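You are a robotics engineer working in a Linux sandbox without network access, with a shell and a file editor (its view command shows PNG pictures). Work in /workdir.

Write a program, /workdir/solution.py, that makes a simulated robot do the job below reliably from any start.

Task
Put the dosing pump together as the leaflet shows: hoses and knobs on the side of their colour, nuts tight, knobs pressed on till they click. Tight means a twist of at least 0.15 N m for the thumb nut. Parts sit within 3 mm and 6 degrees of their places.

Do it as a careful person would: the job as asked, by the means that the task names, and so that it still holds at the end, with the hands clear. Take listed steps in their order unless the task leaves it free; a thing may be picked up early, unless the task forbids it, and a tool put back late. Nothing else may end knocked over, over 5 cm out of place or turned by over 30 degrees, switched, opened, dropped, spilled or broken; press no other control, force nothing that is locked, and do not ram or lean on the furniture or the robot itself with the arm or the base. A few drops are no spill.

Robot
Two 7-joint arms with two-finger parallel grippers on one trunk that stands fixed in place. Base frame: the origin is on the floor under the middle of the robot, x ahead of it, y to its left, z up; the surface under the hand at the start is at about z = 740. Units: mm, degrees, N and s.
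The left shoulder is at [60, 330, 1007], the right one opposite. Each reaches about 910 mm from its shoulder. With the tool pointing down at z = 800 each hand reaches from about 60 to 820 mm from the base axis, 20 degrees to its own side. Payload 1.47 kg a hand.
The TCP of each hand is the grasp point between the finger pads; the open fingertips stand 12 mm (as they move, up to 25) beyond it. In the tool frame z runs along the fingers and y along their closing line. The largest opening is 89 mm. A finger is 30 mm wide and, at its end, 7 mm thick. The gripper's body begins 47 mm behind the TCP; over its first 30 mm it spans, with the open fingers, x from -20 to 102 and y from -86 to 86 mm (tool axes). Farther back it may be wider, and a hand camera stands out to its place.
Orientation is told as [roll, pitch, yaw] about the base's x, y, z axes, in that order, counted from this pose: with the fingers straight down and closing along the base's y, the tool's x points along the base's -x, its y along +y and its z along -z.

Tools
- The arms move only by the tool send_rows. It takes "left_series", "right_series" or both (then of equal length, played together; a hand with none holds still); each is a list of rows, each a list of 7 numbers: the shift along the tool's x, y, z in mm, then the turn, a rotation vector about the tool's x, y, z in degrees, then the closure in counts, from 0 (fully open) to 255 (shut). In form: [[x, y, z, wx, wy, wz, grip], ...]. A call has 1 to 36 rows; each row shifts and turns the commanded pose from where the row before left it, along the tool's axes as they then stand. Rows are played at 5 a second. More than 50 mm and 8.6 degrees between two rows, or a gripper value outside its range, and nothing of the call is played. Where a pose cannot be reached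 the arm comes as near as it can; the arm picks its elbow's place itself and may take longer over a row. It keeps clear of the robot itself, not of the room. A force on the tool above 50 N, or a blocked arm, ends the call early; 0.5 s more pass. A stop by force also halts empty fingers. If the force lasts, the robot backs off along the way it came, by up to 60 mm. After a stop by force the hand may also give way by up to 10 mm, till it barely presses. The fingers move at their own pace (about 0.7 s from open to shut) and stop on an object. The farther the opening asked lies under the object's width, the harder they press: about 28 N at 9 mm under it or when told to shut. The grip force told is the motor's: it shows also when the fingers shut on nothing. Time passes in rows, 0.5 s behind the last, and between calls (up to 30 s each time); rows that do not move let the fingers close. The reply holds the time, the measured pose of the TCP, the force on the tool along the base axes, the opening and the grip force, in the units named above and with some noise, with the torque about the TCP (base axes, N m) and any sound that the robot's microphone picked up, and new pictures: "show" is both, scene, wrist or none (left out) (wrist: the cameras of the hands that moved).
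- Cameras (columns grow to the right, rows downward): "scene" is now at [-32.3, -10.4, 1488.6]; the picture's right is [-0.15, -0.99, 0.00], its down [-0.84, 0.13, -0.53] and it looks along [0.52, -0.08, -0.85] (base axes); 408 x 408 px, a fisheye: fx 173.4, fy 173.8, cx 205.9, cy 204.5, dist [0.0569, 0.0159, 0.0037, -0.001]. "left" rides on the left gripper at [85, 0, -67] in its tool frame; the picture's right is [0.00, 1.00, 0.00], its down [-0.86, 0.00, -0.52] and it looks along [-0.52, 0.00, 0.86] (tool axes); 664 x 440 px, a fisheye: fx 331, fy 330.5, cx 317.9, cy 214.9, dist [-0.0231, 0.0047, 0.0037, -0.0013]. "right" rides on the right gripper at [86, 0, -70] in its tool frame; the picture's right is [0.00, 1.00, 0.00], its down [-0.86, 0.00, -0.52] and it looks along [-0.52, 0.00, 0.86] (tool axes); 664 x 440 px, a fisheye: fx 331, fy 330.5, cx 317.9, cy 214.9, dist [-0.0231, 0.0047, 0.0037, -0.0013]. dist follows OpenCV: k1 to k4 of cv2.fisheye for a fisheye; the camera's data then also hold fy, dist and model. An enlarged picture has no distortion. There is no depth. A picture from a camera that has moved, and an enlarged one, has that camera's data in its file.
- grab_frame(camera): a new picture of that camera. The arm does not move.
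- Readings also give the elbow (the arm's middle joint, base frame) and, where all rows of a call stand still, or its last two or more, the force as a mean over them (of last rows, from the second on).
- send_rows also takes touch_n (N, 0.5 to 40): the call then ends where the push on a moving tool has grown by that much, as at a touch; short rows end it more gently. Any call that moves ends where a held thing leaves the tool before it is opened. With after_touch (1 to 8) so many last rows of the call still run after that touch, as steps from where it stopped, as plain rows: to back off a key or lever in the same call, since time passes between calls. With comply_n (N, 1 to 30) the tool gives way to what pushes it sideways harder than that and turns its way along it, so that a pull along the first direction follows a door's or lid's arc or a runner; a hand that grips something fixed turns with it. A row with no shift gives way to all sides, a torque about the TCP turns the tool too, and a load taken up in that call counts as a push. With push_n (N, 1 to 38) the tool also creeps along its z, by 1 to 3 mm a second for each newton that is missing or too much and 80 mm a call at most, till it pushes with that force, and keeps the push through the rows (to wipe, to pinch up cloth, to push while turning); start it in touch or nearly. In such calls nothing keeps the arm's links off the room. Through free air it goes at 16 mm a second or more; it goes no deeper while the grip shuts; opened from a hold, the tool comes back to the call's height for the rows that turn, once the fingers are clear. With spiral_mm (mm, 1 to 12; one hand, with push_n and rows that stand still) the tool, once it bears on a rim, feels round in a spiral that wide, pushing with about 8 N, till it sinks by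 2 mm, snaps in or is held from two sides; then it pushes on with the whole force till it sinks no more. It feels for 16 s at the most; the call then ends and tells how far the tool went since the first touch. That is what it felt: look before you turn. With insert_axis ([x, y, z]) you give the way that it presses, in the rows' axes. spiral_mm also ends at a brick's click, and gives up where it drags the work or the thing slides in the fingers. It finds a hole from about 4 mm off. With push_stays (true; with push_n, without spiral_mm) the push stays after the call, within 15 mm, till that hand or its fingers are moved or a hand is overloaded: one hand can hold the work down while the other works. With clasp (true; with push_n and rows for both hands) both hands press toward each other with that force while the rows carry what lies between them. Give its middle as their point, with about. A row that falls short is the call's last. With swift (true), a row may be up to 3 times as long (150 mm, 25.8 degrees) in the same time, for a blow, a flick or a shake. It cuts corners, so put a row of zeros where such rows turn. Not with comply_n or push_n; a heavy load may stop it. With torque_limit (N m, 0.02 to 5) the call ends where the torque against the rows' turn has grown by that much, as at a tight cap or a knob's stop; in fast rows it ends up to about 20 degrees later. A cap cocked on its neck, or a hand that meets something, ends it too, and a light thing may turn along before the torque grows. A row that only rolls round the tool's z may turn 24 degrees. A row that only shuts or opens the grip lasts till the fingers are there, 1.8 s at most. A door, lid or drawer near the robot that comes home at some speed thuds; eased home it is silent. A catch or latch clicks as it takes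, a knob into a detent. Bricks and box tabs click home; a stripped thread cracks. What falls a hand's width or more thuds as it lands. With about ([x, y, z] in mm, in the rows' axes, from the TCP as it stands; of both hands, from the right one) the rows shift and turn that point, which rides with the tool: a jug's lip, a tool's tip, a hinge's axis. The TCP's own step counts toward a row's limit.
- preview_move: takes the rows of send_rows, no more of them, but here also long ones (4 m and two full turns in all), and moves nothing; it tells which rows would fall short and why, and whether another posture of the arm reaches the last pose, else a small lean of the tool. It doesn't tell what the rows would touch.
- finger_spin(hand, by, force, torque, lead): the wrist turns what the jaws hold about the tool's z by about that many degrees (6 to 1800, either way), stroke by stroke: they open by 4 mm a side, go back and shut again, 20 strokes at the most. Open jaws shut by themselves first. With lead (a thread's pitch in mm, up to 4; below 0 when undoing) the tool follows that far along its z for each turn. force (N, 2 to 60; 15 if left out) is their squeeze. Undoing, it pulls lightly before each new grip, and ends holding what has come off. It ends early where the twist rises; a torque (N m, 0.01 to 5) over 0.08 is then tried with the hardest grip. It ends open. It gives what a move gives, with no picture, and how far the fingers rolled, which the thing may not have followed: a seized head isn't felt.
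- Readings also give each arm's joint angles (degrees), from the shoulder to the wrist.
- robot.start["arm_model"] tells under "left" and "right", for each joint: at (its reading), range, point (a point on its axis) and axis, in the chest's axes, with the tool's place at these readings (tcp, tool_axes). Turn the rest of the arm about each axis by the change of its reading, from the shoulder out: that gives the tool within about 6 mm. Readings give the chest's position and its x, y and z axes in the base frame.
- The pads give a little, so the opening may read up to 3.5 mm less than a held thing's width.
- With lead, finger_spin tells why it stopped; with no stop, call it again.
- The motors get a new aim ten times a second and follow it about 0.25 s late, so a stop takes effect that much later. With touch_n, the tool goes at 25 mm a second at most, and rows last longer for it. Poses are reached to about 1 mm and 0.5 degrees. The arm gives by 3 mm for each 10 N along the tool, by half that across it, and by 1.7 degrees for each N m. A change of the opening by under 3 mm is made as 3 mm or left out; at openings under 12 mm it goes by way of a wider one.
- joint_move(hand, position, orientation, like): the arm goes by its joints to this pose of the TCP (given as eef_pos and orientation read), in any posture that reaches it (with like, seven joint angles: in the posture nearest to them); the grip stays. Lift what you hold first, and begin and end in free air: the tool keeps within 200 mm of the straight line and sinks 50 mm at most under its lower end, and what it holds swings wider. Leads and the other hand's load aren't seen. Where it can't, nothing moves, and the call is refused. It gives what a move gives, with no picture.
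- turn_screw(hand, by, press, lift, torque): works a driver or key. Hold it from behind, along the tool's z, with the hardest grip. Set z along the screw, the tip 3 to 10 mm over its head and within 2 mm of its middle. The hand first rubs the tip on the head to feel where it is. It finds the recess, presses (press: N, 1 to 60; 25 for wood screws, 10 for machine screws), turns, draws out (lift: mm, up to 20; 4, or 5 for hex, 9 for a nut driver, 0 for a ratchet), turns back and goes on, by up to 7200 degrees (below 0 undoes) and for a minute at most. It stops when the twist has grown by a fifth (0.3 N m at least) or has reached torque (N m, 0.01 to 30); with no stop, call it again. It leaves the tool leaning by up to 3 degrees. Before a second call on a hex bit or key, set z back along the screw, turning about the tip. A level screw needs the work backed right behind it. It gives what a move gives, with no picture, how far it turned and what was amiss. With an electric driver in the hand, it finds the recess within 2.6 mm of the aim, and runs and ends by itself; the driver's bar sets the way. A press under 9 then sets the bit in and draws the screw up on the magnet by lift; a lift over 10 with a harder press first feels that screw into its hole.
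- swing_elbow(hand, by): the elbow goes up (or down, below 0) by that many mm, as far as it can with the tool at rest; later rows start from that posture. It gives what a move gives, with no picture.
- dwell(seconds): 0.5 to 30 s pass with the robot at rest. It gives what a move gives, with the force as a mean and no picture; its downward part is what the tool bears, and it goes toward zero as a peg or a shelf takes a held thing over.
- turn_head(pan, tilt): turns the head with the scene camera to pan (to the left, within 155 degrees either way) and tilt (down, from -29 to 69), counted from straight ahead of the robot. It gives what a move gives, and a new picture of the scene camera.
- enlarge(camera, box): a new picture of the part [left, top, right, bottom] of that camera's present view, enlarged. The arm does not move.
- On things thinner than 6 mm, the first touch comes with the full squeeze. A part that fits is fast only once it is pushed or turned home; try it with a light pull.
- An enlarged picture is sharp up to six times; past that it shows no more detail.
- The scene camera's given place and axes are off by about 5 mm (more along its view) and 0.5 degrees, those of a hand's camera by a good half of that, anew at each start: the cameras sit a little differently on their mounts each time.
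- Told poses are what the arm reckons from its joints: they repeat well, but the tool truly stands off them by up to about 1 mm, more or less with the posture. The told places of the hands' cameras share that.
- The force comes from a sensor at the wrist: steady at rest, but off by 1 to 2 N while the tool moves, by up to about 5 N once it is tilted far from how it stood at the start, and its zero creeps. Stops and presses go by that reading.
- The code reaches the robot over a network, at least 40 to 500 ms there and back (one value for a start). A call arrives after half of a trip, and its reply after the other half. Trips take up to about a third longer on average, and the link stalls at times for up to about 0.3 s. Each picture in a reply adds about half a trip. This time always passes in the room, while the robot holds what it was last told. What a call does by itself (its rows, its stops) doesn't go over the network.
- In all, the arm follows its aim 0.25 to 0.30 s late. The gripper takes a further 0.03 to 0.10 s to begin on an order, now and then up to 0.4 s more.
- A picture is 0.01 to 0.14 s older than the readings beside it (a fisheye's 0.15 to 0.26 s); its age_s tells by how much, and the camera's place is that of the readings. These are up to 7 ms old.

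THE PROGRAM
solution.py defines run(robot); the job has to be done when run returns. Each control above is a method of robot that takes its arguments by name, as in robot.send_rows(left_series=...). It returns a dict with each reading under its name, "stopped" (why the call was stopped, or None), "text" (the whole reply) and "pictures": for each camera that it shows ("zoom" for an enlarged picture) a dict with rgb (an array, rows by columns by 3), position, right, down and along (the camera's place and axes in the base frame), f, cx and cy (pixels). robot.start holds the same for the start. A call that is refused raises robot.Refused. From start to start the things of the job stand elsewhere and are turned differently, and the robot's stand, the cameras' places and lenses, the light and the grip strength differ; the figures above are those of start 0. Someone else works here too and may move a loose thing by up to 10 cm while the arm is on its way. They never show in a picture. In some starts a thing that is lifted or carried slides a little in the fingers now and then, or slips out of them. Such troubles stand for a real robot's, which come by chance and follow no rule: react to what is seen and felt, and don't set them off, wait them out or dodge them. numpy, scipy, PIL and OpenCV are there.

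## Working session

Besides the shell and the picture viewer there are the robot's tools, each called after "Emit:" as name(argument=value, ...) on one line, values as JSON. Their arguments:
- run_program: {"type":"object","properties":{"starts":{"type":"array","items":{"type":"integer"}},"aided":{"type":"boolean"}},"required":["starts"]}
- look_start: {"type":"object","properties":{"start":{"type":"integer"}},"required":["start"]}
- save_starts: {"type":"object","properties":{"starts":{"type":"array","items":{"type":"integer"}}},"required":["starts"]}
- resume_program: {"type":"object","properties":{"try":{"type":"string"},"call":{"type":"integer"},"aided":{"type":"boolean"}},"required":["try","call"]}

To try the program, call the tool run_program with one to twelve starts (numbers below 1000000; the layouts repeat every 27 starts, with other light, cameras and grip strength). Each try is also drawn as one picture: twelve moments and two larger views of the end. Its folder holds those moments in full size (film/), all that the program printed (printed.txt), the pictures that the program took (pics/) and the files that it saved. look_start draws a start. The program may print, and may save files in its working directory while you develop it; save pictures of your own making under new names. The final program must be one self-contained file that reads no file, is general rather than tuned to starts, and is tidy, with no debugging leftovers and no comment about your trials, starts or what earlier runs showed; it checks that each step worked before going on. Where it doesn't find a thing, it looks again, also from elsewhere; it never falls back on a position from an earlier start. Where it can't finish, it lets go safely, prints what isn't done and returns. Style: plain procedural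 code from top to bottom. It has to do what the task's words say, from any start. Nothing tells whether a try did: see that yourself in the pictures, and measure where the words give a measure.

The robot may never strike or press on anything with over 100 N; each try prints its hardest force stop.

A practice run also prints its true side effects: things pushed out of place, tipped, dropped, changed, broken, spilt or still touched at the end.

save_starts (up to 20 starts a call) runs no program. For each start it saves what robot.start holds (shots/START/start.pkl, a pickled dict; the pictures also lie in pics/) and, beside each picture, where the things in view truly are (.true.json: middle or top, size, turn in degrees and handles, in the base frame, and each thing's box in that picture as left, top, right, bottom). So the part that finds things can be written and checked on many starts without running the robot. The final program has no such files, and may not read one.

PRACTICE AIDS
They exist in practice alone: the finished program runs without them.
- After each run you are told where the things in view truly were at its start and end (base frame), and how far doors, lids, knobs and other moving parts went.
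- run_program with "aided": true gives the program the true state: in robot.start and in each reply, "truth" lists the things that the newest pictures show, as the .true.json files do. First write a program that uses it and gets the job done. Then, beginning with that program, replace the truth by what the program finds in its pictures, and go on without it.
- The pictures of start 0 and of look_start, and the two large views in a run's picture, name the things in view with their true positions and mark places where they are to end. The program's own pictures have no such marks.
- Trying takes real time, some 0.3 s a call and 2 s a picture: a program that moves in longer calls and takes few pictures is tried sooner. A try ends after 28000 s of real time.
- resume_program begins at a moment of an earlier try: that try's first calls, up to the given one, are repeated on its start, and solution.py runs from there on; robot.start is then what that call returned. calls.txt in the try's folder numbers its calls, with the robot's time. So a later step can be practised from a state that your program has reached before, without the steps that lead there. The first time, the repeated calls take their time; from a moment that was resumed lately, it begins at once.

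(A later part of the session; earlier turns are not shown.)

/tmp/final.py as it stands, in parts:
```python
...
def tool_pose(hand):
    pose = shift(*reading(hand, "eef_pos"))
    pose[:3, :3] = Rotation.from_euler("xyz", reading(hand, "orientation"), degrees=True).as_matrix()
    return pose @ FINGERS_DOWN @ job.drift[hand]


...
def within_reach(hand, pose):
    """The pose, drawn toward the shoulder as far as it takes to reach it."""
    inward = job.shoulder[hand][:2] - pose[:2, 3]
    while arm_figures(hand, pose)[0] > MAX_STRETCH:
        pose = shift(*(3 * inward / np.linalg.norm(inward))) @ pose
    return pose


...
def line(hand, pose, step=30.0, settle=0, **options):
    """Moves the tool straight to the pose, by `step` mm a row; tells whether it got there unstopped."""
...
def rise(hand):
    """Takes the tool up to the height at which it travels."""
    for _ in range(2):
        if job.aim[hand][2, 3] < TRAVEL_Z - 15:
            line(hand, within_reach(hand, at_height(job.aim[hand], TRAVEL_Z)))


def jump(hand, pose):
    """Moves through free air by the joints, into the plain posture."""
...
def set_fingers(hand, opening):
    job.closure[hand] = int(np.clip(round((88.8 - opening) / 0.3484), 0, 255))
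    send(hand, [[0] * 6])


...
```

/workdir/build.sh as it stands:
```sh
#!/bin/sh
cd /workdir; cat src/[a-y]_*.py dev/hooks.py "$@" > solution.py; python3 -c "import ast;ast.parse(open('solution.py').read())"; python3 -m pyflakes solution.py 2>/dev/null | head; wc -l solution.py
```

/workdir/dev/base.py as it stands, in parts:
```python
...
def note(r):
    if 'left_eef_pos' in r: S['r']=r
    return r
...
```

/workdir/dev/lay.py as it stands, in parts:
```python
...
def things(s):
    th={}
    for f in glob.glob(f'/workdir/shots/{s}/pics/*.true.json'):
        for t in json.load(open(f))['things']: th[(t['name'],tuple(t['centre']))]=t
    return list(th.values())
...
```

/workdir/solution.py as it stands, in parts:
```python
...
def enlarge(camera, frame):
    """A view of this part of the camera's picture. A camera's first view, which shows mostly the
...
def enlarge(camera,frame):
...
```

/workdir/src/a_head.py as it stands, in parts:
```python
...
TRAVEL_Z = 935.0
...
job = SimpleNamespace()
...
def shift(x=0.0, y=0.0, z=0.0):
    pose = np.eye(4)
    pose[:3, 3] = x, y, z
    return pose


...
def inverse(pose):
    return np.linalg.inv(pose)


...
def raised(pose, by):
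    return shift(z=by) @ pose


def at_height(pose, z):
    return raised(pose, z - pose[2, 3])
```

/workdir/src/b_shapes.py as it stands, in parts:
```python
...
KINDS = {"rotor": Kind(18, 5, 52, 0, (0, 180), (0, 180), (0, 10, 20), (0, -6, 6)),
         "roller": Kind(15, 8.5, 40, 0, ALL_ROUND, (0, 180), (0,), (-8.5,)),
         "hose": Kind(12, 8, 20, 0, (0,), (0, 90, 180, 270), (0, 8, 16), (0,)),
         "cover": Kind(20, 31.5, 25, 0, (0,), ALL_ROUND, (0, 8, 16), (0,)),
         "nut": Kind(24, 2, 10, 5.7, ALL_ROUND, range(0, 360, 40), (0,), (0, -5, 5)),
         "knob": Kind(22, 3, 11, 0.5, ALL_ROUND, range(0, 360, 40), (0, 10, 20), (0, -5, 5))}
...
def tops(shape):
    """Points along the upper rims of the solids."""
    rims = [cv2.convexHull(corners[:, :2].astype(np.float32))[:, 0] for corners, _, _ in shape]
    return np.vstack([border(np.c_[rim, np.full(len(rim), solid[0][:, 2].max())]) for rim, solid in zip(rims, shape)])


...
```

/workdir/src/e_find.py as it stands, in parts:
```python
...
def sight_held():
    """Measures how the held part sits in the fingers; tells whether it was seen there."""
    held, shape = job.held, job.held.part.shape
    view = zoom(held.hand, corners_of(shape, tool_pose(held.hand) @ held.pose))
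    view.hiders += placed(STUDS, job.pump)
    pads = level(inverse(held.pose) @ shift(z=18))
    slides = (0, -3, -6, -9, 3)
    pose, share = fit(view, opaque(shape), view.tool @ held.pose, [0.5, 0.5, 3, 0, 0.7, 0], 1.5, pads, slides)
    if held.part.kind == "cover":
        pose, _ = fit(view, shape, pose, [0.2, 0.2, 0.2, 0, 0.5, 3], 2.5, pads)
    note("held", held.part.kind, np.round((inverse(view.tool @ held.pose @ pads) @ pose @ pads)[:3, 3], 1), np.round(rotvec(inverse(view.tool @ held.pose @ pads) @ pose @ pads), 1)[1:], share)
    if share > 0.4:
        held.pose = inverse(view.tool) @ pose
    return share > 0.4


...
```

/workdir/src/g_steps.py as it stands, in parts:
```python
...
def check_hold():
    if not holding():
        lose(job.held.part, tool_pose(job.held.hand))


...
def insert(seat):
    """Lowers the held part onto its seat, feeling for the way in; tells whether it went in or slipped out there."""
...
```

```bash
cd /workdir; for r in 124:rotor 131:rotor 132:rotor 127:rotor; do echo == $r; grep -B6 -A3 "\] spiral" runs/018_start${r%:*}/log.txt | head -13 | cut -c1-200; done; echo == 125; grep -B7 -A3 "spiral \[-3.22" runs/018_start125/log.txt | cut -c1-220; echo == 122;  grep -B3 -A5 "11.8" runs/018_start122/log.txt | cut -c1-200;  grep -B3 -A5 "|189\] held" runs/018_start122/log.txt | cut -c1-200
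```

```text
== 124:rotor
[88|52] held rotor [ 0.  -0.1 -0.2] [ 0.4 -0. ] 0.91
[96|57] held rotor [-0.  0.  0.] [0. 0.] 0.79
[96|58] pump [0.28 0.36 0.2 ] [ 0.07 -0.05  0.05] 0.78
[100|60] lined [-0.79  0.06 55.8 ]
[104|61] down [-0.35 -0.32 18.4 ] [-0.2  0.1 -0.5]
[119|62]    > send_rows ['the right tool went since the first touch: [-2.0, -3.4, 0.0]', 'stopped in row 5 (right hand): it sank and bears again, or is held from two sides; the commanded pose is now t
[119|62] spiral [ 0.19  3.49 -0.1 ] [-0.2 -0.2  0.7]
[125|68] pump [ 0.25  3.15 -0.07] [-0.01 -0.1  -1.19] 0.78
[125|69] seated rotor 0 [ 0.5  0.  -0. ] 0.0 0.66
[125|69] == install rotor blue left [524. 222. 744.] 0 [0. 0. 0.] 32 0.64
--
[939|437] held knob [ 0.2 -0.1 -0.1] [ 0. -0.] 0.71
[948|442] held knob [-0.1 -0.  -0.3] [ 0.1 -0. ] 0.59
== 131:rotor
[99|62] held rotor [0.2 0.1 0.3] [ 0.1 -0. ] 0.84
[107|67] held rotor [0.1 0.  0.1] [ 0. -0.] 0.81
[107|68] pump [-0.02  0.06 -0.06] [-0.09  0.11 -0.01] 0.83
[109|70] lined [-0.33 -0.14 56.44]
[114|71] down [ 0.2   0.42 18.25] [-0.5 -0.4  0.1]
[133|72]    > send_rows ['the right tool went since the first touch: [-1.6, -3.3, -0.2]']
[133|72] spiral [ 1.99 -2.71  0.05] [-2.   3.4  7.6]
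[139|78] pump [ 1.33 -2.75 -0.06] [-0.1   0.13 -0.87] 0.85
[139|79] seated rotor 0 [-0.  -0.1 -0.3] 1.1 0.81
[139|79] == install rotor yellow left [577. 238. 744.] 180 [  0.   0. 180.] 32 0.73
== 132:rotor
[84|52] held rotor [-0.2 -0.5 -0.4] [0.4 0. ] 0.91
[91|57] held rotor [0.  0.1 0.1] [0. 0.] 0.88
[91|58] pump [ 0.12 -0.08  0.11] [-0.07  0.03  0.01] 0.89
[94|60] lined [-0.12 -0.09 55.99]
[99|61] down [ 0.64 -0.14 19.19] [-0.5  0.   0.7]
[118|62]    > send_rows ['the right tool went since the first touch: [-3.0, -3.5, -0.2]']
[118|62] spiral [-3.5  -1.96 -0.1 ] [1.5 0.  9.1]
[124|68] pump [-3.42 -2.48 -0.15] [-0.03  0.03  1.14] 0.88
[124|69] seated rotor 0 [-0.5  0.3  0.2] -0.2 0.64
[124|69] == install rotor blue left [580. 228. 744.] 180 [  0.   0. 180.] 32 0.78
--
[838|396] held knob [0.2 0.8 0.2] [0.1 0. ] 0.85
[845|401] held knob [-0.  -0.  -0.2] [ 0.1 -0. ] 0.59
== 127:rotor
[152|78] held rotor [-0.  -0.6 -0.3] [ 0.2 -0. ] 0.93
[162|83] held rotor [-0.1  0.  -0.1] [-0.1 -0. ] 0.77
[162|84] pump [-0.01 -0.19  0.28] [ 0.09  0.07 -0.02] 0.72
[166|86] lined [-0.43  0.77 55.69]
[171|87] down [-0.42  0.36 21.69] [-1.1  0.1  1.7]
[190|88]    > send_rows ['the right tool went since the first touch: [-1.9, -0.2, 0.7]']
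[190|88] spiral [1.48 1.16 3.29] [ 3.  -0.6 -1. ]
[202|89]    > send_rows ['the right tool went since the first touch: [-1.2, -1.1, 0.0]', 'stopped in row 5 (right hand): it sank and bears again, or is held from two sides; the commanded pose is now t
[202|89] spiral [2.65 2.6  2.38] [-0.5 -0.1  0.5]
[210|95] pump [ 2.88  2.36 -0.42] [0.08 0.12 0.42] 0.76
[210|96] seated rotor 0 [-0.1 -0.  -0.4] 0.5 0.82
[210|96] == install roller yellow right [ 597. -428.  744.] 160 [0. 0. 0.] 29 0.09
== 125
[326|182] grip 14.0 27.5 [ 0.1 -0.2  0. ] [-0.3 -0.4 -0.8]
[326|183] held roller [ 0.1  0.6 -0.3] [-0.5 -0. ] 0.93
[336|188] held roller [0.  0.  0.9] [-0.3  0. ] 0.81
[336|189] pump [-0.27 -0.41 -0.1 ] [ 0.1  -0.03 -0.05] 0.81
[340|191] lined [ 0.07  0.04 44.02]
[345|192] down [ 0.36 -0.04 12.12] [ 0.1 -0.3  0. ]
[363|193]    > send_rows ['the left tool went since the first touch: [-4.6, 3.3, -0.1]']
[363|193] spiral [-3.22  3.48  0.45] [-1.2  0.4  7.7]
[371|199] pump [-3.51  2.59 -0.08] [ 0.08 -0.09  1.03] 0.79
[371|200] seated roller 0 [0.2 1.5 0.2] 0.0 0.99
[371|200] == install hose yellow left [657. 138. 744.] 0 [  0.   0. 180.] 26 0.87
== 122
[94|49] loose rotor 1.5 [0.51 0.32 0.  ] 0.0 0.96
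[100|51] grip 18.0 28.3 [ 0.  -0.2  0.4] [ 0.1 -0.8 -0.8]
[100|52] held rotor [ 0.1 -0.8  0.2] [-0.1 -0. ] 0.92
[109|57] held rotor [  0.6   0.  -11.8] [ 0. -0.] 0.64
[109|58] pump [-0.03  0.07 -0.07] [-0.08  0.01  0.01] 0.91
[112|60] lined [-0.02  0.06 55.58]
[119|61] down [ 0.4  -0.54  0.98] [ 0.2 -0.2  1. ]
[126|67] pump [-0.11 -0.01  0.  ] [-0.05  0.03 -0.04] 0.91
[126|68] seated rotor 0 [-0.5 -0.5  0.1] -0.3 0.68
[311|181] loose roller 1.5 [-0.29  0.09  0.  ] 0.0 0.99
[316|183] grip 14.7 27.9 [-0.3  0.3  0.1] [-0.  -0.  -0.8]
[316|184] held roller [-0.2 -0.7 -0.4] [ 0.1 -0. ] 0.94
[325|189] held roller [ 0.1 -0.2  1.3] [-0.1  0. ] 0.3
[325|190] pump [ 0.1  -0.31  0.14] [-0.07 -0.06 -0.01] 0.9
[329|192] lined [ 0.02  0.26 43.79]
[335|193] down [0.17 0.73 0.19] [0.1 0.1 0.3]
[342|199] pump [-0.1  -0.18 -0.09] [-0.03 -0.1   0.  ] 0.85
[342|200] seated roller 0 [0.1 0.6 0.2] -0.0 0.98
```

```bash
cd /workdir; cp solution.py /tmp/dev018.py; mkdir -p exp; cat > exp/x1.py <<'E'
def run(robot):
    def send(rows,**k):
        r=robot.send_rows(left_series=rows,**k)
        print(r['clock'],r['left_eef_pos'],r['left_opening'],r['left_gripper_force'],r['left_wrist_force'],r['stopped'],[l for l in r['text'].split('\n') if 'heard' in l],
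              [(t['name'],t.get('centre'),t.get('yaw')) for t in r.get('truth') or [] if 'cover' in t['name']])
        return r
    print(robot.start['text'][:600])
    send([[0,0,3,0,0,0,157]]*10+[[0,0,0,0,0,0,157]],touch_n=5)
    send([[0,0,0,0,0,0,255]])
    robot.enlarge(camera='left',box=[200,100,440,340])
    send([[0,0,-10,0,0,0,255]]*3)
    send([[0,0,-27,0,0,0,255]]*4,show='wrist')
    for i in range(3): send([[0,0,0,0,0,0,255]],show='wrist')
E
cp exp/x1.py solution.py
```

```text
(no output)
```

Emit:
resume_program(try="018_start127", call=288, aided=true)

```text
start 127: the program ran to its end; ended at 548 s after 8 calls; force stops 0; side effects: none; picture: runs/019_start127/film.png
truly, at the start (base frame, mm): dosing pump middle [591.0, -146.0, 792.0], turned 164.0 degrees; pump rotor middle [568.0, 81.0, 756.0], turned -93.0 degrees; pump roller middle [552.0, 147.0, 753.0], turned -93.0 degrees; pump roller middle [602.0, 145.0, 753.0], turned -93.0 degrees; yellow pump hose middle [686.0, 90.0, 755.0], turned -93.0 degrees; pump cover middle [695.0, 205.0, 765.0], turned -93.0 degrees; pump rotor middle [578.0, -359.0, 756.0], turned -99.0 degrees; pump roller middle [549.0, -420.0, 753.0], turned -99.0 degrees; pump roller middle [598.0, -428.0, 753.0], turned -99.0 degrees; blue pump hose middle [692.0, -392.0, 755.0], turned -99.0 degrees; pump cover middle [677.0, -506.0, 765.0], turned -99.0 degrees; thumb nut middle [559.0, 197.0, 750.0], turned -93.0 degrees; yellow speed knob middle [597.0, 245.0, 753.0], turned -93.0 degrees; thumb nut middle [546.0, -470.0, 750.0], turned -99.0 degrees; blue speed knob middle [573.0, -525.0, 753.0], turned -99.0 degrees; brown detergent tray middle [637.0, 153.0, 746.0], turned -93.0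 degrees
truly, at the end (base frame, mm): dosing pump middle [588.0, -147.0, 792.0], turned 165.0 degrees; pump rotor middle [638.0, -191.0, 804.0], turned 165.0 degrees; pump roller middle [625.0, -187.0, 804.0], turned 172.0 degrees; pump roller middle [509.0, -156.0, 804.0], turned -83.0 degrees; yellow pump hose middle [641.0, -179.0, 803.0], turned 165.0 degrees; pump cover middle [523.0, 235.0, 764.0], turned -78.0 degrees; pump rotor middle [522.0, -159.0, 804.0], turned 165.0 degrees; pump roller middle [536.0, -163.0, 804.0], turned -94.0 degrees; pump roller middle [651.0, -195.0, 804.0], turned -94.0 degrees; blue pump hose middle [525.0, -147.0, 803.0], turned 164.0 degrees; pump cover middle [636.0, -196.0, 813.0], turned 165.0 degrees; thumb nut middle [554.0, 196.0, 750.0], turned -92.0 degrees; yellow speed knob middle [595.0, 245.0, 753.0], turned -92.0 degrees; thumb nut middle [546.0, -470.0, 750.0], turned -99.0 degrees; blue speed knob middle [573.0, -525.0, 753.0], turned -99.0 degrees; brown detergent tray middle [637.0, 153.0, 746.0], turned -93.0 degrees
2.67 times; it has an f, cx and cy of its own
538.0 [690.0, 206.6, 800.6] 34.1 0.1 [-0.1, 0.0, -0.4] None [] [('pump cover', [695.0, 205.0, 765.0], -93.0), ('pump cover', [636.0, -196.0, 813.0], 165.0)]
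539.5 [689.9, 206.4, 800.7] 20.0 27.8 [-0.1, -0.3, -0.3] None [] [('pump cover', [694.0, 206.0, 765.0], -93.0), ('pump cover', [636.0, -196.0, 813.0], 165.0)]
541.6 [689.2, 205.7, 830.3] 20.0 28.0 [-0.2, -0.4, -0.9] None [] [('pump cover', [694.0, 205.0, 795.0], -93.0), ('pump cover', [636.0, -196.0, 813.0], 165.0)]
543.4 [690.0, 205.7, 938.4] 0.0 22.6 [0.1, -0.2, -0.4] stopped in row 4 (left hand): the held thing left the tool; the commanded pose is now the measured one [] [('pump cover', [553.0, 237.0, 776.0], -82.0), ('pump cover', [636.0, -196.0, 813.0], 165.0)]
544.7 [690.1, 205.7, 938.5] 0.0 23.1 [0.0, -0.5, -0.3] None [] [('pump cover', [523.0, 235.0, 764.0], -78.0), ('pump cover', [636.0, -196.0, 813.0], 165.0)]
545.9 [690.1, 205.7, 938.6] 0.0 22.2 [0.2, -0.5, -0.3] None [] [('pump cover', [523.0, 235.0, 764.0], -78.0), ('pump cover', [636.0, -196.0, 813.0], 165.0)]
547.2 [690.1, 205.7, 938.6] 0.0 22.6 [0.2, -0.5, -0.2] None [] [('pump cover', [523.0, 235.0, 764.0], -78.0), ('pump cover', [636.0, -196.0, 813.0], 165.0)]
```

```bash
cd /workdir; ls runs/019_start127/pics | tail -8; cat > exp/x2.py <<'E'
def run(robot):
    def send(rows,**k):
        r=robot.send_rows(left_series=rows,**k)
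        print(r['clock'],r['left_eef_pos'],r['left_opening'],r['left_gripper_force'],r['stopped'],[l for l in r['text'].split('\n') if 'heard' in l],
              [(t.get('centre'),t.get('yaw')) for t in r.get('truth') or [] if 'cover' in t['name']][:1])
        return r
    send([[0,0,3.14,0,0,0,157]]*10+[[0,0,0,0,0,0,157]],touch_n=5)
    send([[0,0,0,0,0,0,255]])
    robot.enlarge(camera='left',box=[200,100,440,340])
    send([[0,0,-10,0,0,0,255]]*3)
    for i in range(11): send([[0,0,-10,0,0,0,255]],show='wrist')
    for i in range(2): send([[0,0,0,0,0,0,255]],show='wrist')
E
cp exp/x2.py solution.py
```

```text
338_left.json
338_left.png
339_left.json
339_left.png
340_left.json
340_left.png
341_left.json
341_left.png
```

Emit:
resume_program(try="018_start127", call=288, aided=true)

```text
start 127: the program ran to its end; ended at 559 s after 17 calls; force stops 0; side effects: pump cover0 is still touched; picture: runs/020_start127/film.png
truly, at the start (base frame, mm): dosing pump middle [591.0, -146.0, 792.0], turned 164.0 degrees; pump rotor middle [568.0, 81.0, 756.0], turned -93.0 degrees; pump roller middle [552.0, 147.0, 753.0], turned -93.0 degrees; pump roller middle [602.0, 145.0, 753.0], turned -93.0 degrees; yellow pump hose middle [686.0, 90.0, 755.0], turned -93.0 degrees; pump cover middle [695.0, 205.0, 765.0], turned -93.0 degrees; pump rotor middle [578.0, -359.0, 756.0], turned -99.0 degrees; pump roller middle [549.0, -420.0, 753.0], turned -99.0 degrees; pump roller middle [598.0, -428.0, 753.0], turned -99.0 degrees; blue pump hose middle [692.0, -392.0, 755.0], turned -99.0 degrees; pump cover middle [677.0, -506.0, 765.0], turned -99.0 degrees; thumb nut middle [559.0, 197.0, 750.0], turned -93.0 degrees; yellow speed knob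 middle [597.0, 245.0, 753.0], turned -93.0 degrees; thumb nut middle [546.0, -470.0, 750.0], turned -99.0 degrees; blue speed knob middle [573.0, -525.0, 753.0], turned -99.0 degrees; brown detergent tray middle [637.0, 153.0, 746.0], turned -93.0 degrees
truly, at the end (base frame, mm): dosing pump middle [588.0, -147.0, 792.0], turned 165.0 degrees; pump rotor middle [638.0, -191.0, 804.0], turned 165.0 degrees; pump roller middle [625.0, -187.0, 804.0], turned 172.0 degrees; pump roller middle [509.0, -156.0, 804.0], turned -83.0 degrees; yellow pump hose middle [641.0, -179.0, 803.0], turned 165.0 degrees; pump cover middle [695.0, 206.0, 904.0], turned -93.0 degrees; pump rotor middle [522.0, -159.0, 804.0], turned 165.0 degrees; pump roller middle [536.0, -163.0, 804.0], turned -94.0 degrees; pump roller middle [651.0, -195.0, 804.0], turned -94.0 degrees; blue pump hose middle [525.0, -147.0, 803.0], turned 164.0 degrees; pump cover middle [636.0, -196.0, 813.0], turned 165.0 degrees; thumb nut middle [559.0, 197.0, 750.0], turned -93.0 degrees; yellow speed knob middle [597.0, 245.0, 753.0], turned -93.0 degrees; thumb nut middle [546.0, -470.0, 750.0], turned -99.0 degrees; blue speed knob middle [573.0, -525.0, 753.0], turned -99.0 degrees; brown detergent tray middle [637.0, 153.0, 746.0], turned -93.0 degrees
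538.0 [689.7, 205.6, 799.7] 34.1 0.0 None [] [([695.0, 205.0, 765.0], -93.0)]
539.5 [689.8, 205.6, 799.9] 20.0 28.0 None [] [([695.0, 205.0, 765.0], -93.0)]
541.6 [689.4, 205.8, 829.0] 20.0 27.9 None [] [([694.0, 205.0, 794.0], -93.0)]
542.7 [690.0, 205.9, 838.9] 20.0 27.8 None [] [([695.0, 206.0, 804.0], -93.0)]
544.0 [689.5, 205.8, 848.8] 20.0 27.5 None [] [([694.0, 206.0, 814.0], -93.0)]
545.2 [688.9, 206.0, 858.9] 20.0 27.9 None [] [([694.0, 206.0, 824.0], -93.0)]
546.7 [690.4, 205.9, 869.5] 20.0 27.7 None [] [([695.0, 206.0, 835.0], -93.0)]
548.0 [689.5, 206.2, 878.9] 20.0 28.1 None [] [([694.0, 206.0, 844.0], -93.0)]
549.3 [690.0, 206.1, 889.2] 20.0 27.7 None [] [([695.0, 206.0, 854.0], -93.0)]
550.6 [689.5, 206.4, 899.5] 20.0 27.8 None [] [([695.0, 206.0, 865.0], -93.0)]
551.9 [689.2, 206.1, 908.8] 20.0 28.4 None [] [([694.0, 206.0, 874.0], -93.0)]
553.1 [689.4, 206.0, 918.8] 20.0 27.8 None [] [([694.0, 206.0, 884.0], -93.0)]
554.4 [689.9, 206.3, 929.0] 20.0 28.0 None [] [([695.0, 206.0, 894.0], -93.0)]
555.7 [689.9, 206.2, 938.8] 20.0 27.4 None [] [([695.0, 206.0, 904.0], -93.0)]
557.0 [690.0, 206.1, 939.3] 20.0 27.3 None [] [([695.0, 206.0, 904.0], -93.0)]
558.3 [690.0, 206.1, 939.3] 20.0 28.1 None [] [([695.0, 206.0, 904.0], -93.0)]
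```

```bash
cd /workdir; cat > exp/head.py <<'E'
def send(robot,rows,**k):
    r=robot.send_rows(left_series=rows,**k)
    print(r['clock'],r['left_eef_pos'],r['left_opening'],r['left_gripper_force'],(r['stopped'] or '')[:60],[l for l in r['text'].split('\n') if 'heard' in l],
          [(t.get('centre'),t.get('yaw')) for t in r.get('truth') or [] if 'cover' in t['name']][:1])
    return r
E
cat exp/head.py - > solution.py <<'E'
def run(robot):
    send(robot,[[0,0,3.14,0,0,0,157]]*10+[[0,0,0,0,0,0,157]],touch_n=5)
    send(robot,[[0,0,0,0,0,0,255]])
    robot.enlarge(camera='left',box=[200,100,440,340])
    send(robot,[[0,0,-10,0,0,0,255]]*3)
    send(robot,[[0,0,-27,0,0,0,255]]*4,show='wrist')
    send(robot,[[0,0,0,0,0,0,255]],show='wrist')
E
```

```text
(no output)
```

Emit:
resume_program(try="018_start127", call=288, aided=true)

```text
start 127: the program ran to its end; ended at 545 s after 6 calls; force stops 0; side effects: pump cover0 is still touched; picture: runs/021_start127/film.png
truly, at the start (base frame, mm): dosing pump middle [591.0, -146.0, 792.0], turned 164.0 degrees; pump rotor middle [568.0, 81.0, 756.0], turned -93.0 degrees; pump roller middle [552.0, 147.0, 753.0], turned -93.0 degrees; pump roller middle [602.0, 145.0, 753.0], turned -93.0 degrees; yellow pump hose middle [686.0, 90.0, 755.0], turned -93.0 degrees; pump cover middle [695.0, 205.0, 765.0], turned -93.0 degrees; pump rotor middle [578.0, -359.0, 756.0], turned -99.0 degrees; pump roller middle [549.0, -420.0, 753.0], turned -99.0 degrees; pump roller middle [598.0, -428.0, 753.0], turned -99.0 degrees; blue pump hose middle [692.0, -392.0, 755.0], turned -99.0 degrees; pump cover middle [677.0, -506.0, 765.0], turned -99.0 degrees; thumb nut middle [559.0, 197.0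, 750.0], turned -93.0 degrees; yellow speed knob middle [597.0, 245.0, 753.0], turned -93.0 degrees; thumb nut middle [546.0, -470.0, 750.0], turned -99.0 degrees; blue speed knob middle [573.0, -525.0, 753.0], turned -99.0 degrees; brown detergent tray middle [637.0, 153.0, 746.0], turned -93.0 degrees
truly, at the end (base frame, mm): dosing pump middle [588.0, -147.0, 792.0], turned 165.0 degrees; pump rotor middle [638.0, -191.0, 804.0], turned 165.0 degrees; pump roller middle [625.0, -187.0, 804.0], turned 172.0 degrees; pump roller middle [509.0, -156.0, 804.0], turned -83.0 degrees; yellow pump hose middle [641.0, -179.0, 803.0], turned 165.0 degrees; pump cover middle [695.0, 205.0, 903.0], turned -93.0 degrees; pump rotor middle [522.0, -159.0, 804.0], turned 165.0 degrees; pump roller middle [536.0, -163.0, 804.0], turned -94.0 degrees; pump roller middle [651.0, -195.0, 804.0], turned -94.0 degrees; blue pump hose middle [525.0, -147.0, 803.0], turned 164.0 degrees; pump cover middle [636.0, -196.0, 813.0], turned 165.0 degrees; thumb nut middle [559.0, 197.0, 750.0], turned -93.0 degrees; yellow speed knob middle [597.0, 245.0, 753.0], turned -93.0 degrees; thumb nut middle [546.0, -470.0, 750.0], turned -99.0 degrees; blue speed knob middle [573.0, -525.0, 753.0], turned -99.0 degrees; brown detergent tray middle [637.0, 153.0, 746.0], turned -93.0 degrees
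538.0 [690.0, 206.0, 799.4] 34.1 0.0  [] [([695.0, 205.0, 765.0], -93.0)]
539.5 [690.0, 206.0, 799.7] 20.0 28.0  [] [([695.0, 206.0, 765.0], -93.0)]
541.6 [689.5, 205.9, 829.3] 20.0 27.7  [] [([694.0, 205.0, 795.0], -93.0)]
543.5 [690.2, 205.8, 937.0] 20.0 28.2  [] [([695.0, 205.0, 902.0], -93.0)]
544.8 [690.1, 205.8, 937.5] 20.0 27.8  [] [([695.0, 206.0, 903.0], -93.0)]
```

```bash
cd /workdir; cat exp/head.py - > solution.py <<'E'
def run(robot):
    send(robot,[[0,0,3.0,0,0,0,157]]*10+[[0,0,0,0,0,0,157]],touch_n=5)
    send(robot,[[0,0,0,0,0,0,255]])
    robot.enlarge(camera='left',box=[200,100,440,340])
    send(robot,[[0,0,-10,0,0,0,255]]*3)
    for i in range(11): send(robot,[[0,0,-10,0,0,0,255]],show='wrist')
    send(robot,[[0,0,0,0,0,0,255]],show='wrist')
E
```

```text
(no output)
```

Emit:
resume_program(try="018_start127", call=288, aided=true)

```text
start 127: the program ran to its end; ended at 557 s after 16 calls; force stops 0; side effects: pump cover0 is still touched; picture: runs/022_start127/film.png
truly, at the start (base frame, mm): dosing pump middle [591.0, -146.0, 792.0], turned 164.0 degrees; pump rotor middle [568.0, 81.0, 756.0], turned -93.0 degrees; pump roller middle [552.0, 147.0, 753.0], turned -93.0 degrees; pump roller middle [602.0, 145.0, 753.0], turned -93.0 degrees; yellow pump hose middle [686.0, 90.0, 755.0], turned -93.0 degrees; pump cover middle [695.0, 205.0, 765.0], turned -93.0 degrees; pump rotor middle [578.0, -359.0, 756.0], turned -99.0 degrees; pump roller middle [549.0, -420.0, 753.0], turned -99.0 degrees; pump roller middle [598.0, -428.0, 753.0], turned -99.0 degrees; blue pump hose middle [692.0, -392.0, 755.0], turned -99.0 degrees; pump cover middle [677.0, -506.0, 765.0], turned -99.0 degrees; thumb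 nut middle [559.0, 197.0, 750.0], turned -93.0 degrees; yellow speed knob middle [597.0, 245.0, 753.0], turned -93.0 degrees; thumb nut middle [546.0, -470.0, 750.0], turned -99.0 degrees; blue speed knob middle [573.0, -525.0, 753.0], turned -99.0 degrees; brown detergent tray middle [637.0, 153.0, 746.0], turned -93.0 degrees
truly, at the end (base frame, mm): dosing pump middle [588.0, -147.0, 792.0], turned 165.0 degrees; pump rotor middle [638.0, -191.0, 804.0], turned 165.0 degrees; pump roller middle [625.0, -187.0, 804.0], turned 172.0 degrees; pump roller middle [509.0, -156.0, 804.0], turned -83.0 degrees; yellow pump hose middle [641.0, -179.0, 803.0], turned 165.0 degrees; pump cover middle [694.0, 206.0, 904.0], turned -93.0 degrees; pump rotor middle [522.0, -159.0, 804.0], turned 165.0 degrees; pump roller middle [536.0, -163.0, 804.0], turned -94.0 degrees; pump roller middle [651.0, -195.0, 804.0], turned -94.0 degrees; blue pump hose middle [525.0, -147.0, 803.0], turned 164.0 degrees; pump cover middle [636.0, -196.0, 813.0], turned 165.0 degrees; thumb nut middle [559.0, 197.0, 750.0], turned -93.0 degrees; yellow speed knob middle [597.0, 245.0, 753.0], turned -93.0 degrees; thumb nut middle [546.0, -470.0, 750.0], turned -99.0 degrees; blue speed knob middle [573.0, -525.0, 753.0], turned -99.0 degrees; brown detergent tray middle [637.0, 153.0, 746.0], turned -93.0 degrees
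538.0 [690.2, 206.7, 800.6] 34.1 0.0  [] [([695.0, 205.0, 765.0], -93.0)]
539.5 [690.1, 206.5, 800.7] 20.0 28.0  [] [([694.0, 206.0, 765.0], -93.0)]
541.6 [689.2, 205.8, 830.2] 20.0 27.7  [] [([694.0, 205.0, 795.0], -93.0)]
542.7 [689.8, 205.9, 840.4] 20.0 28.2  [] [([694.0, 205.0, 805.0], -93.0)]
544.0 [690.0, 205.7, 850.0] 20.0 27.8  [] [([694.0, 205.0, 814.0], -93.0)]
545.2 [689.5, 206.0, 860.2] 20.0 27.4  [] [([694.0, 205.0, 825.0], -93.0)]
546.7 [690.2, 205.9, 870.3] 20.0 28.1  [] [([694.0, 206.0, 835.0], -93.0)]
548.0 [689.6, 206.1, 879.9] 20.0 28.0  [] [([694.0, 206.0, 844.0], -93.0)]
549.3 [690.2, 206.1, 890.0] 20.0 27.9  [] [([695.0, 206.0, 855.0], -93.0)]
550.6 [689.8, 206.1, 900.7] 20.0 28.1  [] [([694.0, 206.0, 865.0], -93.0)]
551.9 [689.3, 206.2, 910.1] 20.0 27.5  [] [([694.0, 206.0, 874.0], -93.0)]
553.1 [689.9, 206.2, 919.3] 20.0 28.3  [] [([694.0, 206.0, 884.0], -93.0)]
554.4 [690.0, 206.4, 929.7] 20.0 27.8  [] [([694.0, 206.0, 894.0], -93.0)]
555.7 [689.8, 206.5, 939.7] 20.0 28.1  [] [([694.0, 206.0, 904.0], -93.0)]
557.0 [689.8, 206.5, 939.9] 20.0 27.8  [] [([694.0, 206.0, 904.0], -93.0)]
```

```bash
cd /workdir; cat - > solution.py <<'E'
def run(robot):
    def send(rows,tag=None,**k):
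        r=robot.send_rows(left_series=rows,**k)
        c=[(t.get('centre'),t.get('yaw')) for t in r.get('truth') or [] if 'cover' in t['name']][0]
        if tag or r['stopped']: print(tag,r['clock'],r['left_eef_pos'][2],r['left_opening'],(r['stopped'] or '')[:60],[round(a-b,1) for a,b in zip(c[0],r['left_eef_pos'])],c[1])
        return r
    send([[0,0,3.1,0,0,0,157]]*10+[[0,0,0,0,0,0,157]],touch_n=5)
    for step in (0,0,0,0,-1,0,0,0,-1,0,0,0,-1,0,0,0):
        if step: send([[0,0,step,0,0,0,157]]+[[0,0,0,0,0,0,157]])
        send([[0,0,0,0,0,0,255]])
        send([[0,0,-10,0,0,0,255]]*3,'low')
        r=send([[0,0,-27,0,0,0,255]]*4,'   top',show='wrist')
        if r['left_opening']<10: return
        send([[0,0,27,0,0,0,255]]*4)
        send([[0,0,5,0,0,0,255]]*6)
        send([[0,0,0,0,0,0,157]])
E
```

```text
(no output)
```

Emit:
resume_program(try="018_start127", call=288, aided=true)

```text
start 127: the program ran to its end; ended at 707 s after 100 calls; force stops 0; side effects: none; picture: runs/023_start127/film.png
truly, at the start (base frame, mm): dosing pump middle [591.0, -146.0, 792.0], turned 164.0 degrees; pump rotor middle [568.0, 81.0, 756.0], turned -93.0 degrees; pump roller middle [552.0, 147.0, 753.0], turned -93.0 degrees; pump roller middle [602.0, 145.0, 753.0], turned -93.0 degrees; yellow pump hose middle [686.0, 90.0, 755.0], turned -93.0 degrees; pump cover middle [695.0, 205.0, 765.0], turned -93.0 degrees; pump rotor middle [578.0, -359.0, 756.0], turned -99.0 degrees; pump roller middle [549.0, -420.0, 753.0], turned -99.0 degrees; pump roller middle [598.0, -428.0, 753.0], turned -99.0 degrees; blue pump hose middle [692.0, -392.0, 755.0], turned -99.0 degrees; pump cover middle [677.0, -506.0, 765.0], turned -99.0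 degrees; thumb nut middle [559.0, 197.0, 750.0], turned -93.0 degrees; yellow speed knob middle [597.0, 245.0, 753.0], turned -93.0 degrees; thumb nut middle [546.0, -470.0, 750.0], turned -99.0 degrees; blue speed knob middle [573.0, -525.0, 753.0], turned -99.0 degrees; brown detergent tray middle [637.0, 153.0, 746.0], turned -93.0 degrees
truly, at the end (base frame, mm): dosing pump middle [588.0, -147.0, 792.0], turned 165.0 degrees; pump rotor middle [638.0, -191.0, 804.0], turned 165.0 degrees; pump roller middle [625.0, -187.0, 804.0], turned 172.0 degrees; pump roller middle [509.0, -156.0, 804.0], turned -83.0 degrees; yellow pump hose middle [641.0, -179.0, 803.0], turned 165.0 degrees; pump cover middle [695.0, 206.0, 765.0], turned -93.0 degrees; pump rotor middle [522.0, -159.0, 804.0], turned 165.0 degrees; pump roller middle [536.0, -163.0, 804.0], turned -94.0 degrees; pump roller middle [651.0, -195.0, 804.0], turned -94.0 degrees; blue pump hose middle [525.0, -147.0, 803.0], turned 164.0 degrees; pump cover middle [636.0, -196.0, 813.0], turned 165.0 degrees; thumb nut middle [559.0, 197.0, 750.0], turned -93.0 degrees; yellow speed knob middle [597.0, 245.0, 753.0], turned -93.0 degrees; thumb nut middle [546.0, -470.0, 750.0], turned -99.0 degrees; blue speed knob middle [573.0, -525.0, 753.0], turned -99.0 degrees; brown detergent tray middle [637.0, 153.0, 746.0], turned -93.0 degrees
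low 541.0 829.2 20.0  [4.8, -0.2, -34.2] -93.0
   top 542.9 937.2 20.0  [4.8, 0.1, -34.2] -93.0
low 551.1 829.7 20.0  [4.7, -0.6, -34.7] -93.0
   top 552.9 937.1 20.0  [4.9, -0.9, -35.1] -93.0
low 561.5 829.6 20.0  [4.5, -0.1, -34.6] -93.0
   top 563.5 936.5 20.0  [5.1, -0.2, -34.5] -93.0
low 571.7 829.5 20.0  [4.7, 0.0, -34.5] -93.0
   top 573.6 937.8 20.0  [5.0, -0.3, -34.8] -93.0
low 583.3 830.4 20.0  [4.4, -0.6, -35.4] -93.0
   top 585.1 938.2 20.0  [4.7, -0.2, -35.2] -93.0
low 593.3 830.7 20.0  [4.2, -0.3, -35.7] -93.0
   top 595.0 937.8 20.0  [4.8, -0.4, -35.8] -93.0
low 603.3 830.7 20.0  [5.2, -0.3, -35.7] -93.0
   top 605.1 937.8 20.0  [5.0, -0.4, -35.8] -93.0
low 613.2 830.1 20.0  [4.6, 0.0, -36.1] -93.0
   top 615.0 938.1 20.0  [4.4, -0.1, -36.1] -93.0
low 626.1 830.9 20.0  [5.2, -0.2, -35.9] -93.0
   top 627.8 938.6 20.0  [5.1, 0.0, -35.6] -93.0
low 636.5 832.2 20.0  [4.9, -0.2, -36.2] -93.0
   top 638.2 939.3 20.0  [5.3, 0.1, -36.3] -93.0
low 646.8 831.6 20.0  [5.7, -0.3, -36.6] -93.0
   top 648.5 939.1 20.0  [5.3, -0.3, -36.1] -93.0
low 656.7 831.2 20.0  [5.7, -0.2, -36.2] -93.0
   top 658.5 938.6 20.0  [5.5, 0.0, -36.6] -93.0
low 668.2 832.6 20.0  [4.9, -0.2, -37.6] -93.0
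   top 670.1 940.8 20.0  [4.9, -0.1, -37.8] -93.0
low 678.5 832.4 20.0  [5.5, -0.3, -37.4] -93.0
   top 680.2 940.1 20.0  [5.3, -0.1, -37.1] -93.0
low 689.1 831.9 20.0  [5.1, -0.2, -36.9] -93.0
   top 690.9 939.2 20.0  [5.1, -0.5, -37.2] -93.0
low 699.2 832.0 20.0  [5.7, -0.2, -37.0] -93.0
   top 701.0 939.6 20.0  [5.2, -0.4, -37.6] -93.0
```

```bash
cd /workdir; cp /tmp/dev018.py solution.py; ls runs/019_start127/film; python - <<'E'
import cv2,numpy as np,glob
a=cv2.imread('/workdir/runs/019_start127/pics/341_left.png'); print(a.shape)
f=sorted(glob.glob('/workdir/runs/019_start127/film/*'))[-1]; b=cv2.imread(f); print(b.shape)
b=cv2.resize(b,(int(b.shape[1]*660/b.shape[0]),660)); a=cv2.resize(a,(996,660))
cv2.imwrite('/workdir/v.png',np.hstack([a,b]))
E
```

```text
00_0s.png
01_27s.png
02_50s.png
03_72s.png
04_102s.png
05_128s.png
06_171s.png
07_227s.png
08_288s.png
09_359s.png
10_449s.png
11_548s.png
(440, 664, 3)
(400, 640, 3)
```

View /workdir/v.png

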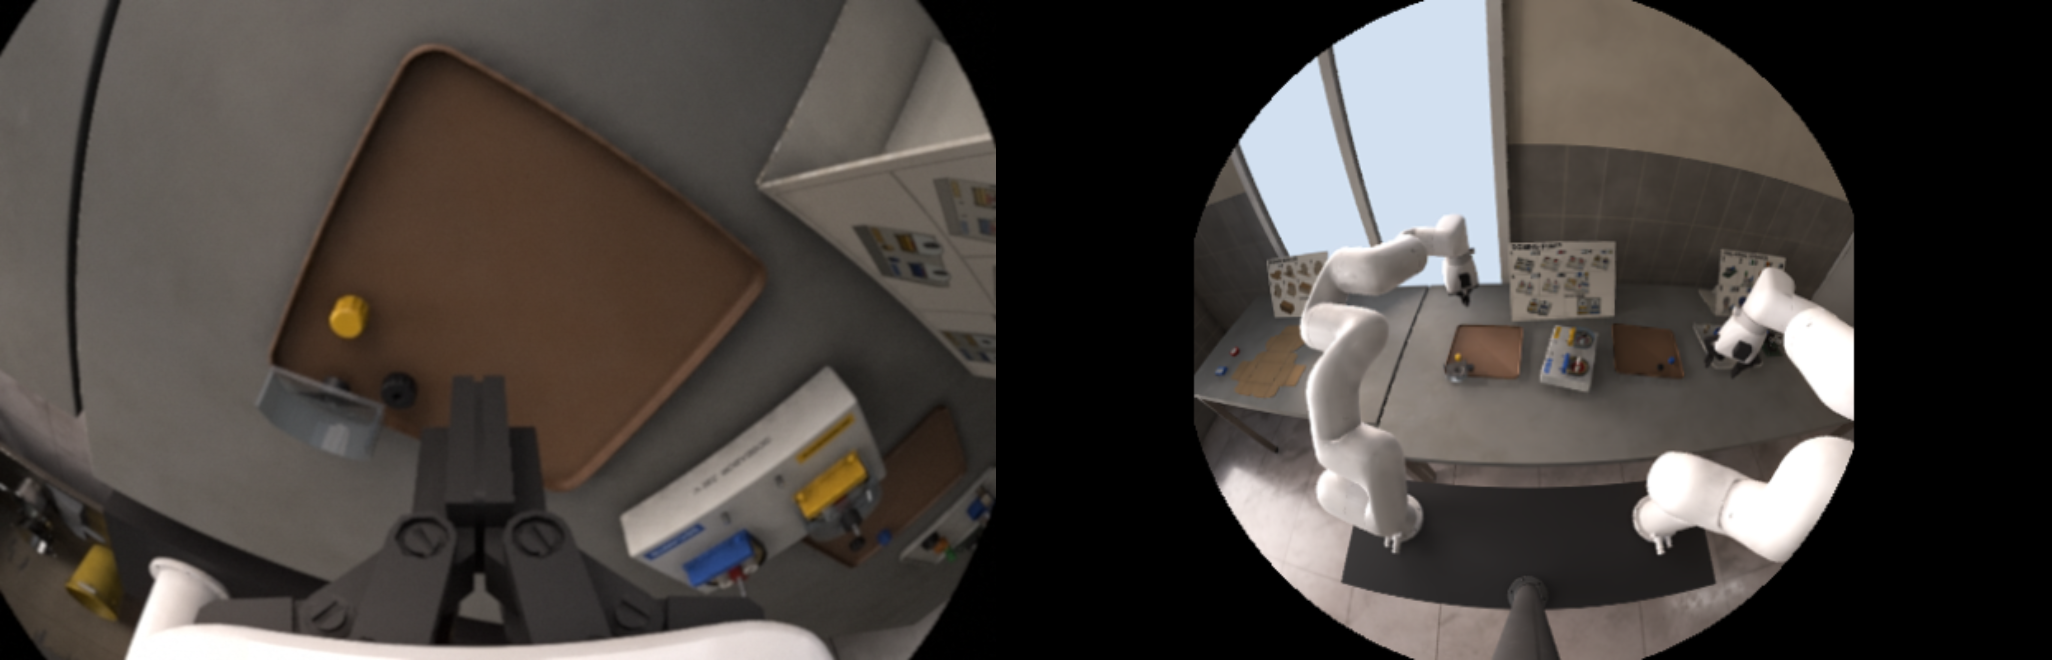

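```bash
cd /workdir; cat > exp/mk.sh <<'E'
cat /workdir/exp/head.py - > /workdir/solution.py <<F
def run(robot):
    robot.send_rows(left_series=[[$2,0,$1,0,0,0,157]]*10+[[0,0,0,0,0,0,157]],touch_n=5)
    send(robot,[[0,0,0,0,0,0,255]])
    robot.enlarge(camera='left',box=[200,100,440,340])
    robot.send_rows(left_series=[[0,0,-10,0,0,0,255]]*3)
    send(robot,[[0,0,-27,0,0,0,255]]*4,show='wrist')
F
E
sh exp/mk.sh 2.9 0
```

```text
(no output)
```

Emit:
resume_program(try="018_start127", call=288, aided=true)

```text
start 127: the program ran to its end; ended at 544 s after 5 calls; force stops 0; side effects: pump cover0 is still touched; picture: runs/024_start127/film.png
truly, at the start (base frame, mm): dosing pump middle [591.0, -146.0, 792.0], turned 164.0 degrees; pump rotor middle [568.0, 81.0, 756.0], turned -93.0 degrees; pump roller middle [552.0, 147.0, 753.0], turned -93.0 degrees; pump roller middle [602.0, 145.0, 753.0], turned -93.0 degrees; yellow pump hose middle [686.0, 90.0, 755.0], turned -93.0 degrees; pump cover middle [695.0, 205.0, 765.0], turned -93.0 degrees; pump rotor middle [578.0, -359.0, 756.0], turned -99.0 degrees; pump roller middle [549.0, -420.0, 753.0], turned -99.0 degrees; pump roller middle [598.0, -428.0, 753.0], turned -99.0 degrees; blue pump hose middle [692.0, -392.0, 755.0], turned -99.0 degrees; pump cover middle [677.0, -506.0, 765.0], turned -99.0 degrees; thumb nut middle [559.0, 197.0, 750.0], turned -93.0 degrees; yellow speed knob middle [597.0, 245.0, 753.0], turned -93.0 degrees; thumb nut middle [546.0, -470.0, 750.0], turned -99.0 degrees; blue speed knob middle [573.0, -525.0, 753.0], turned -99.0 degrees; brown detergent tray middle [637.0, 153.0, 746.0], turned -93.0 degrees
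truly, at the end (base frame, mm): dosing pump middle [588.0, -147.0, 792.0], turned 165.0 degrees; pump rotor middle [638.0, -191.0, 804.0], turned 165.0 degrees; pump roller middle [625.0, -187.0, 804.0], turned 172.0 degrees; pump roller middle [509.0, -156.0, 804.0], turned -83.0 degrees; yellow pump hose middle [641.0, -179.0, 803.0], turned 165.0 degrees; pump cover middle [695.0, 205.0, 903.0], turned -93.0 degrees; pump rotor middle [522.0, -159.0, 804.0], turned 165.0 degrees; pump roller middle [536.0, -163.0, 804.0], turned -94.0 degrees; pump roller middle [651.0, -195.0, 804.0], turned -94.0 degrees; blue pump hose middle [525.0, -147.0, 803.0], turned 164.0 degrees; pump cover middle [636.0, -196.0, 813.0], turned 165.0 degrees; thumb nut middle [559.0, 197.0, 750.0], turned -93.0 degrees; yellow speed knob middle [597.0, 245.0, 753.0], turned -93.0 degrees; thumb nut middle [546.0, -470.0, 750.0], turned -99.0 degrees; blue speed knob middle [573.0, -525.0, 753.0], turned -99.0 degrees; brown detergent tray middle [637.0, 153.0, 746.0], turned -93.0 degrees
539.5 [689.9, 206.5, 801.5] 20.0 28.2  [] [([694.0, 206.0, 765.0], -93.0)]
543.5 [690.3, 205.8, 939.6] 20.0 27.5  [] [([695.0, 205.0, 903.0], -93.0)]
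```

```bash
cd /workdir; python - <<'E'
def sub(f,a,b):
    s=open('src/'+f).read(); assert s.count(a)==1,(f,a,s.count(a))
    open('src/'+f,'w').write(s.replace(a,b))
sub('e_find.py','''    slides = (0, -3, -6, -9, 3)
''','''    slides = (*np.arange(0, KINDS[held.part.kind].tip + 1 - held.part.tops[:, 2].max(), -3), 3)
''')
E
python - <<'E'
import sys; sys.path.insert(0,'/workdir/dev')
from lay import things
plan={0:('roller','rotor','low'),2:('nut','rotor','rise'),4:('roller','hose','rise'),5:('hose','cover','rise'),6:('cover','roller','jump'),9:('rotor','rotor','hover'),
      10:('knob','nut','rise'),11:('roller','hose','hover'),13:('nut','cover','hover'),14:('roller','nut','hover'),16:('rotor','knob','hover'),17:('roller','hose','mid')}
T={}
for s,p in plan.items():
    c=[t['centre'] for t in things(s) if t['name']=='dosing pump'][0]; T[(round(c[0]),round(c[1]))]=p
open('/workdir/dev/stress.py','w').write('''
PLAN=%r
_st={}
_run=run
def run(robot):
    c=[t['centre'] for t in robot.start['truth'] if t['name']=='dosing pump'][0]
    _st['aside'],_st['drop'],_st['when']=PLAN[min(PLAN,key=lambda k:abs(k[0]-c[0])+abs(k[1]-c[1]))]
    _run(robot)
_moves=moves
def moves(kind,pump,among=None):
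    ms=_moves(kind,pump,among)
    if among is None and kind==_st['aside']:
        _st['aside']=None
        for m in ms: m.way=None; m.cost=1e3
    return ms
def _drop(when):
    if job.held and job.held.part.kind==_st['drop'] and when==_st['when'] and sys._getframe(2).f_code.co_name=='insert':
        _st['drop']=None; h=job.held.hand; note('FORCED DROP',when,tool_pose(h)[:3,3].round())
        set_fingers(h,job.held.width+7); set_fingers(h,0)
def carry(goal,height):
    hand = job.held.hand
    tool = raised(goal, height) @ inverse(job.held.pose)
    _drop('low')
    rise(hand)
    _drop('rise')
    check_hold()
    if _st['when']=='mid' and job.held.part.kind==_st['drop']:
        jump(hand, shift(*(tool-job.aim[hand])[:2,3]*.5)@job.aim[hand]); _drop('mid')
    jump(hand, at_height(tool, TRAVEL_Z))
    _drop('jump')
    check_hold()
    line(hand, within_reach(hand, tool), step=15, settle=1)
    _drop('hover')
'''%T)
E
./build.sh dev/stress.py
```

```text
1357 solution.py
```

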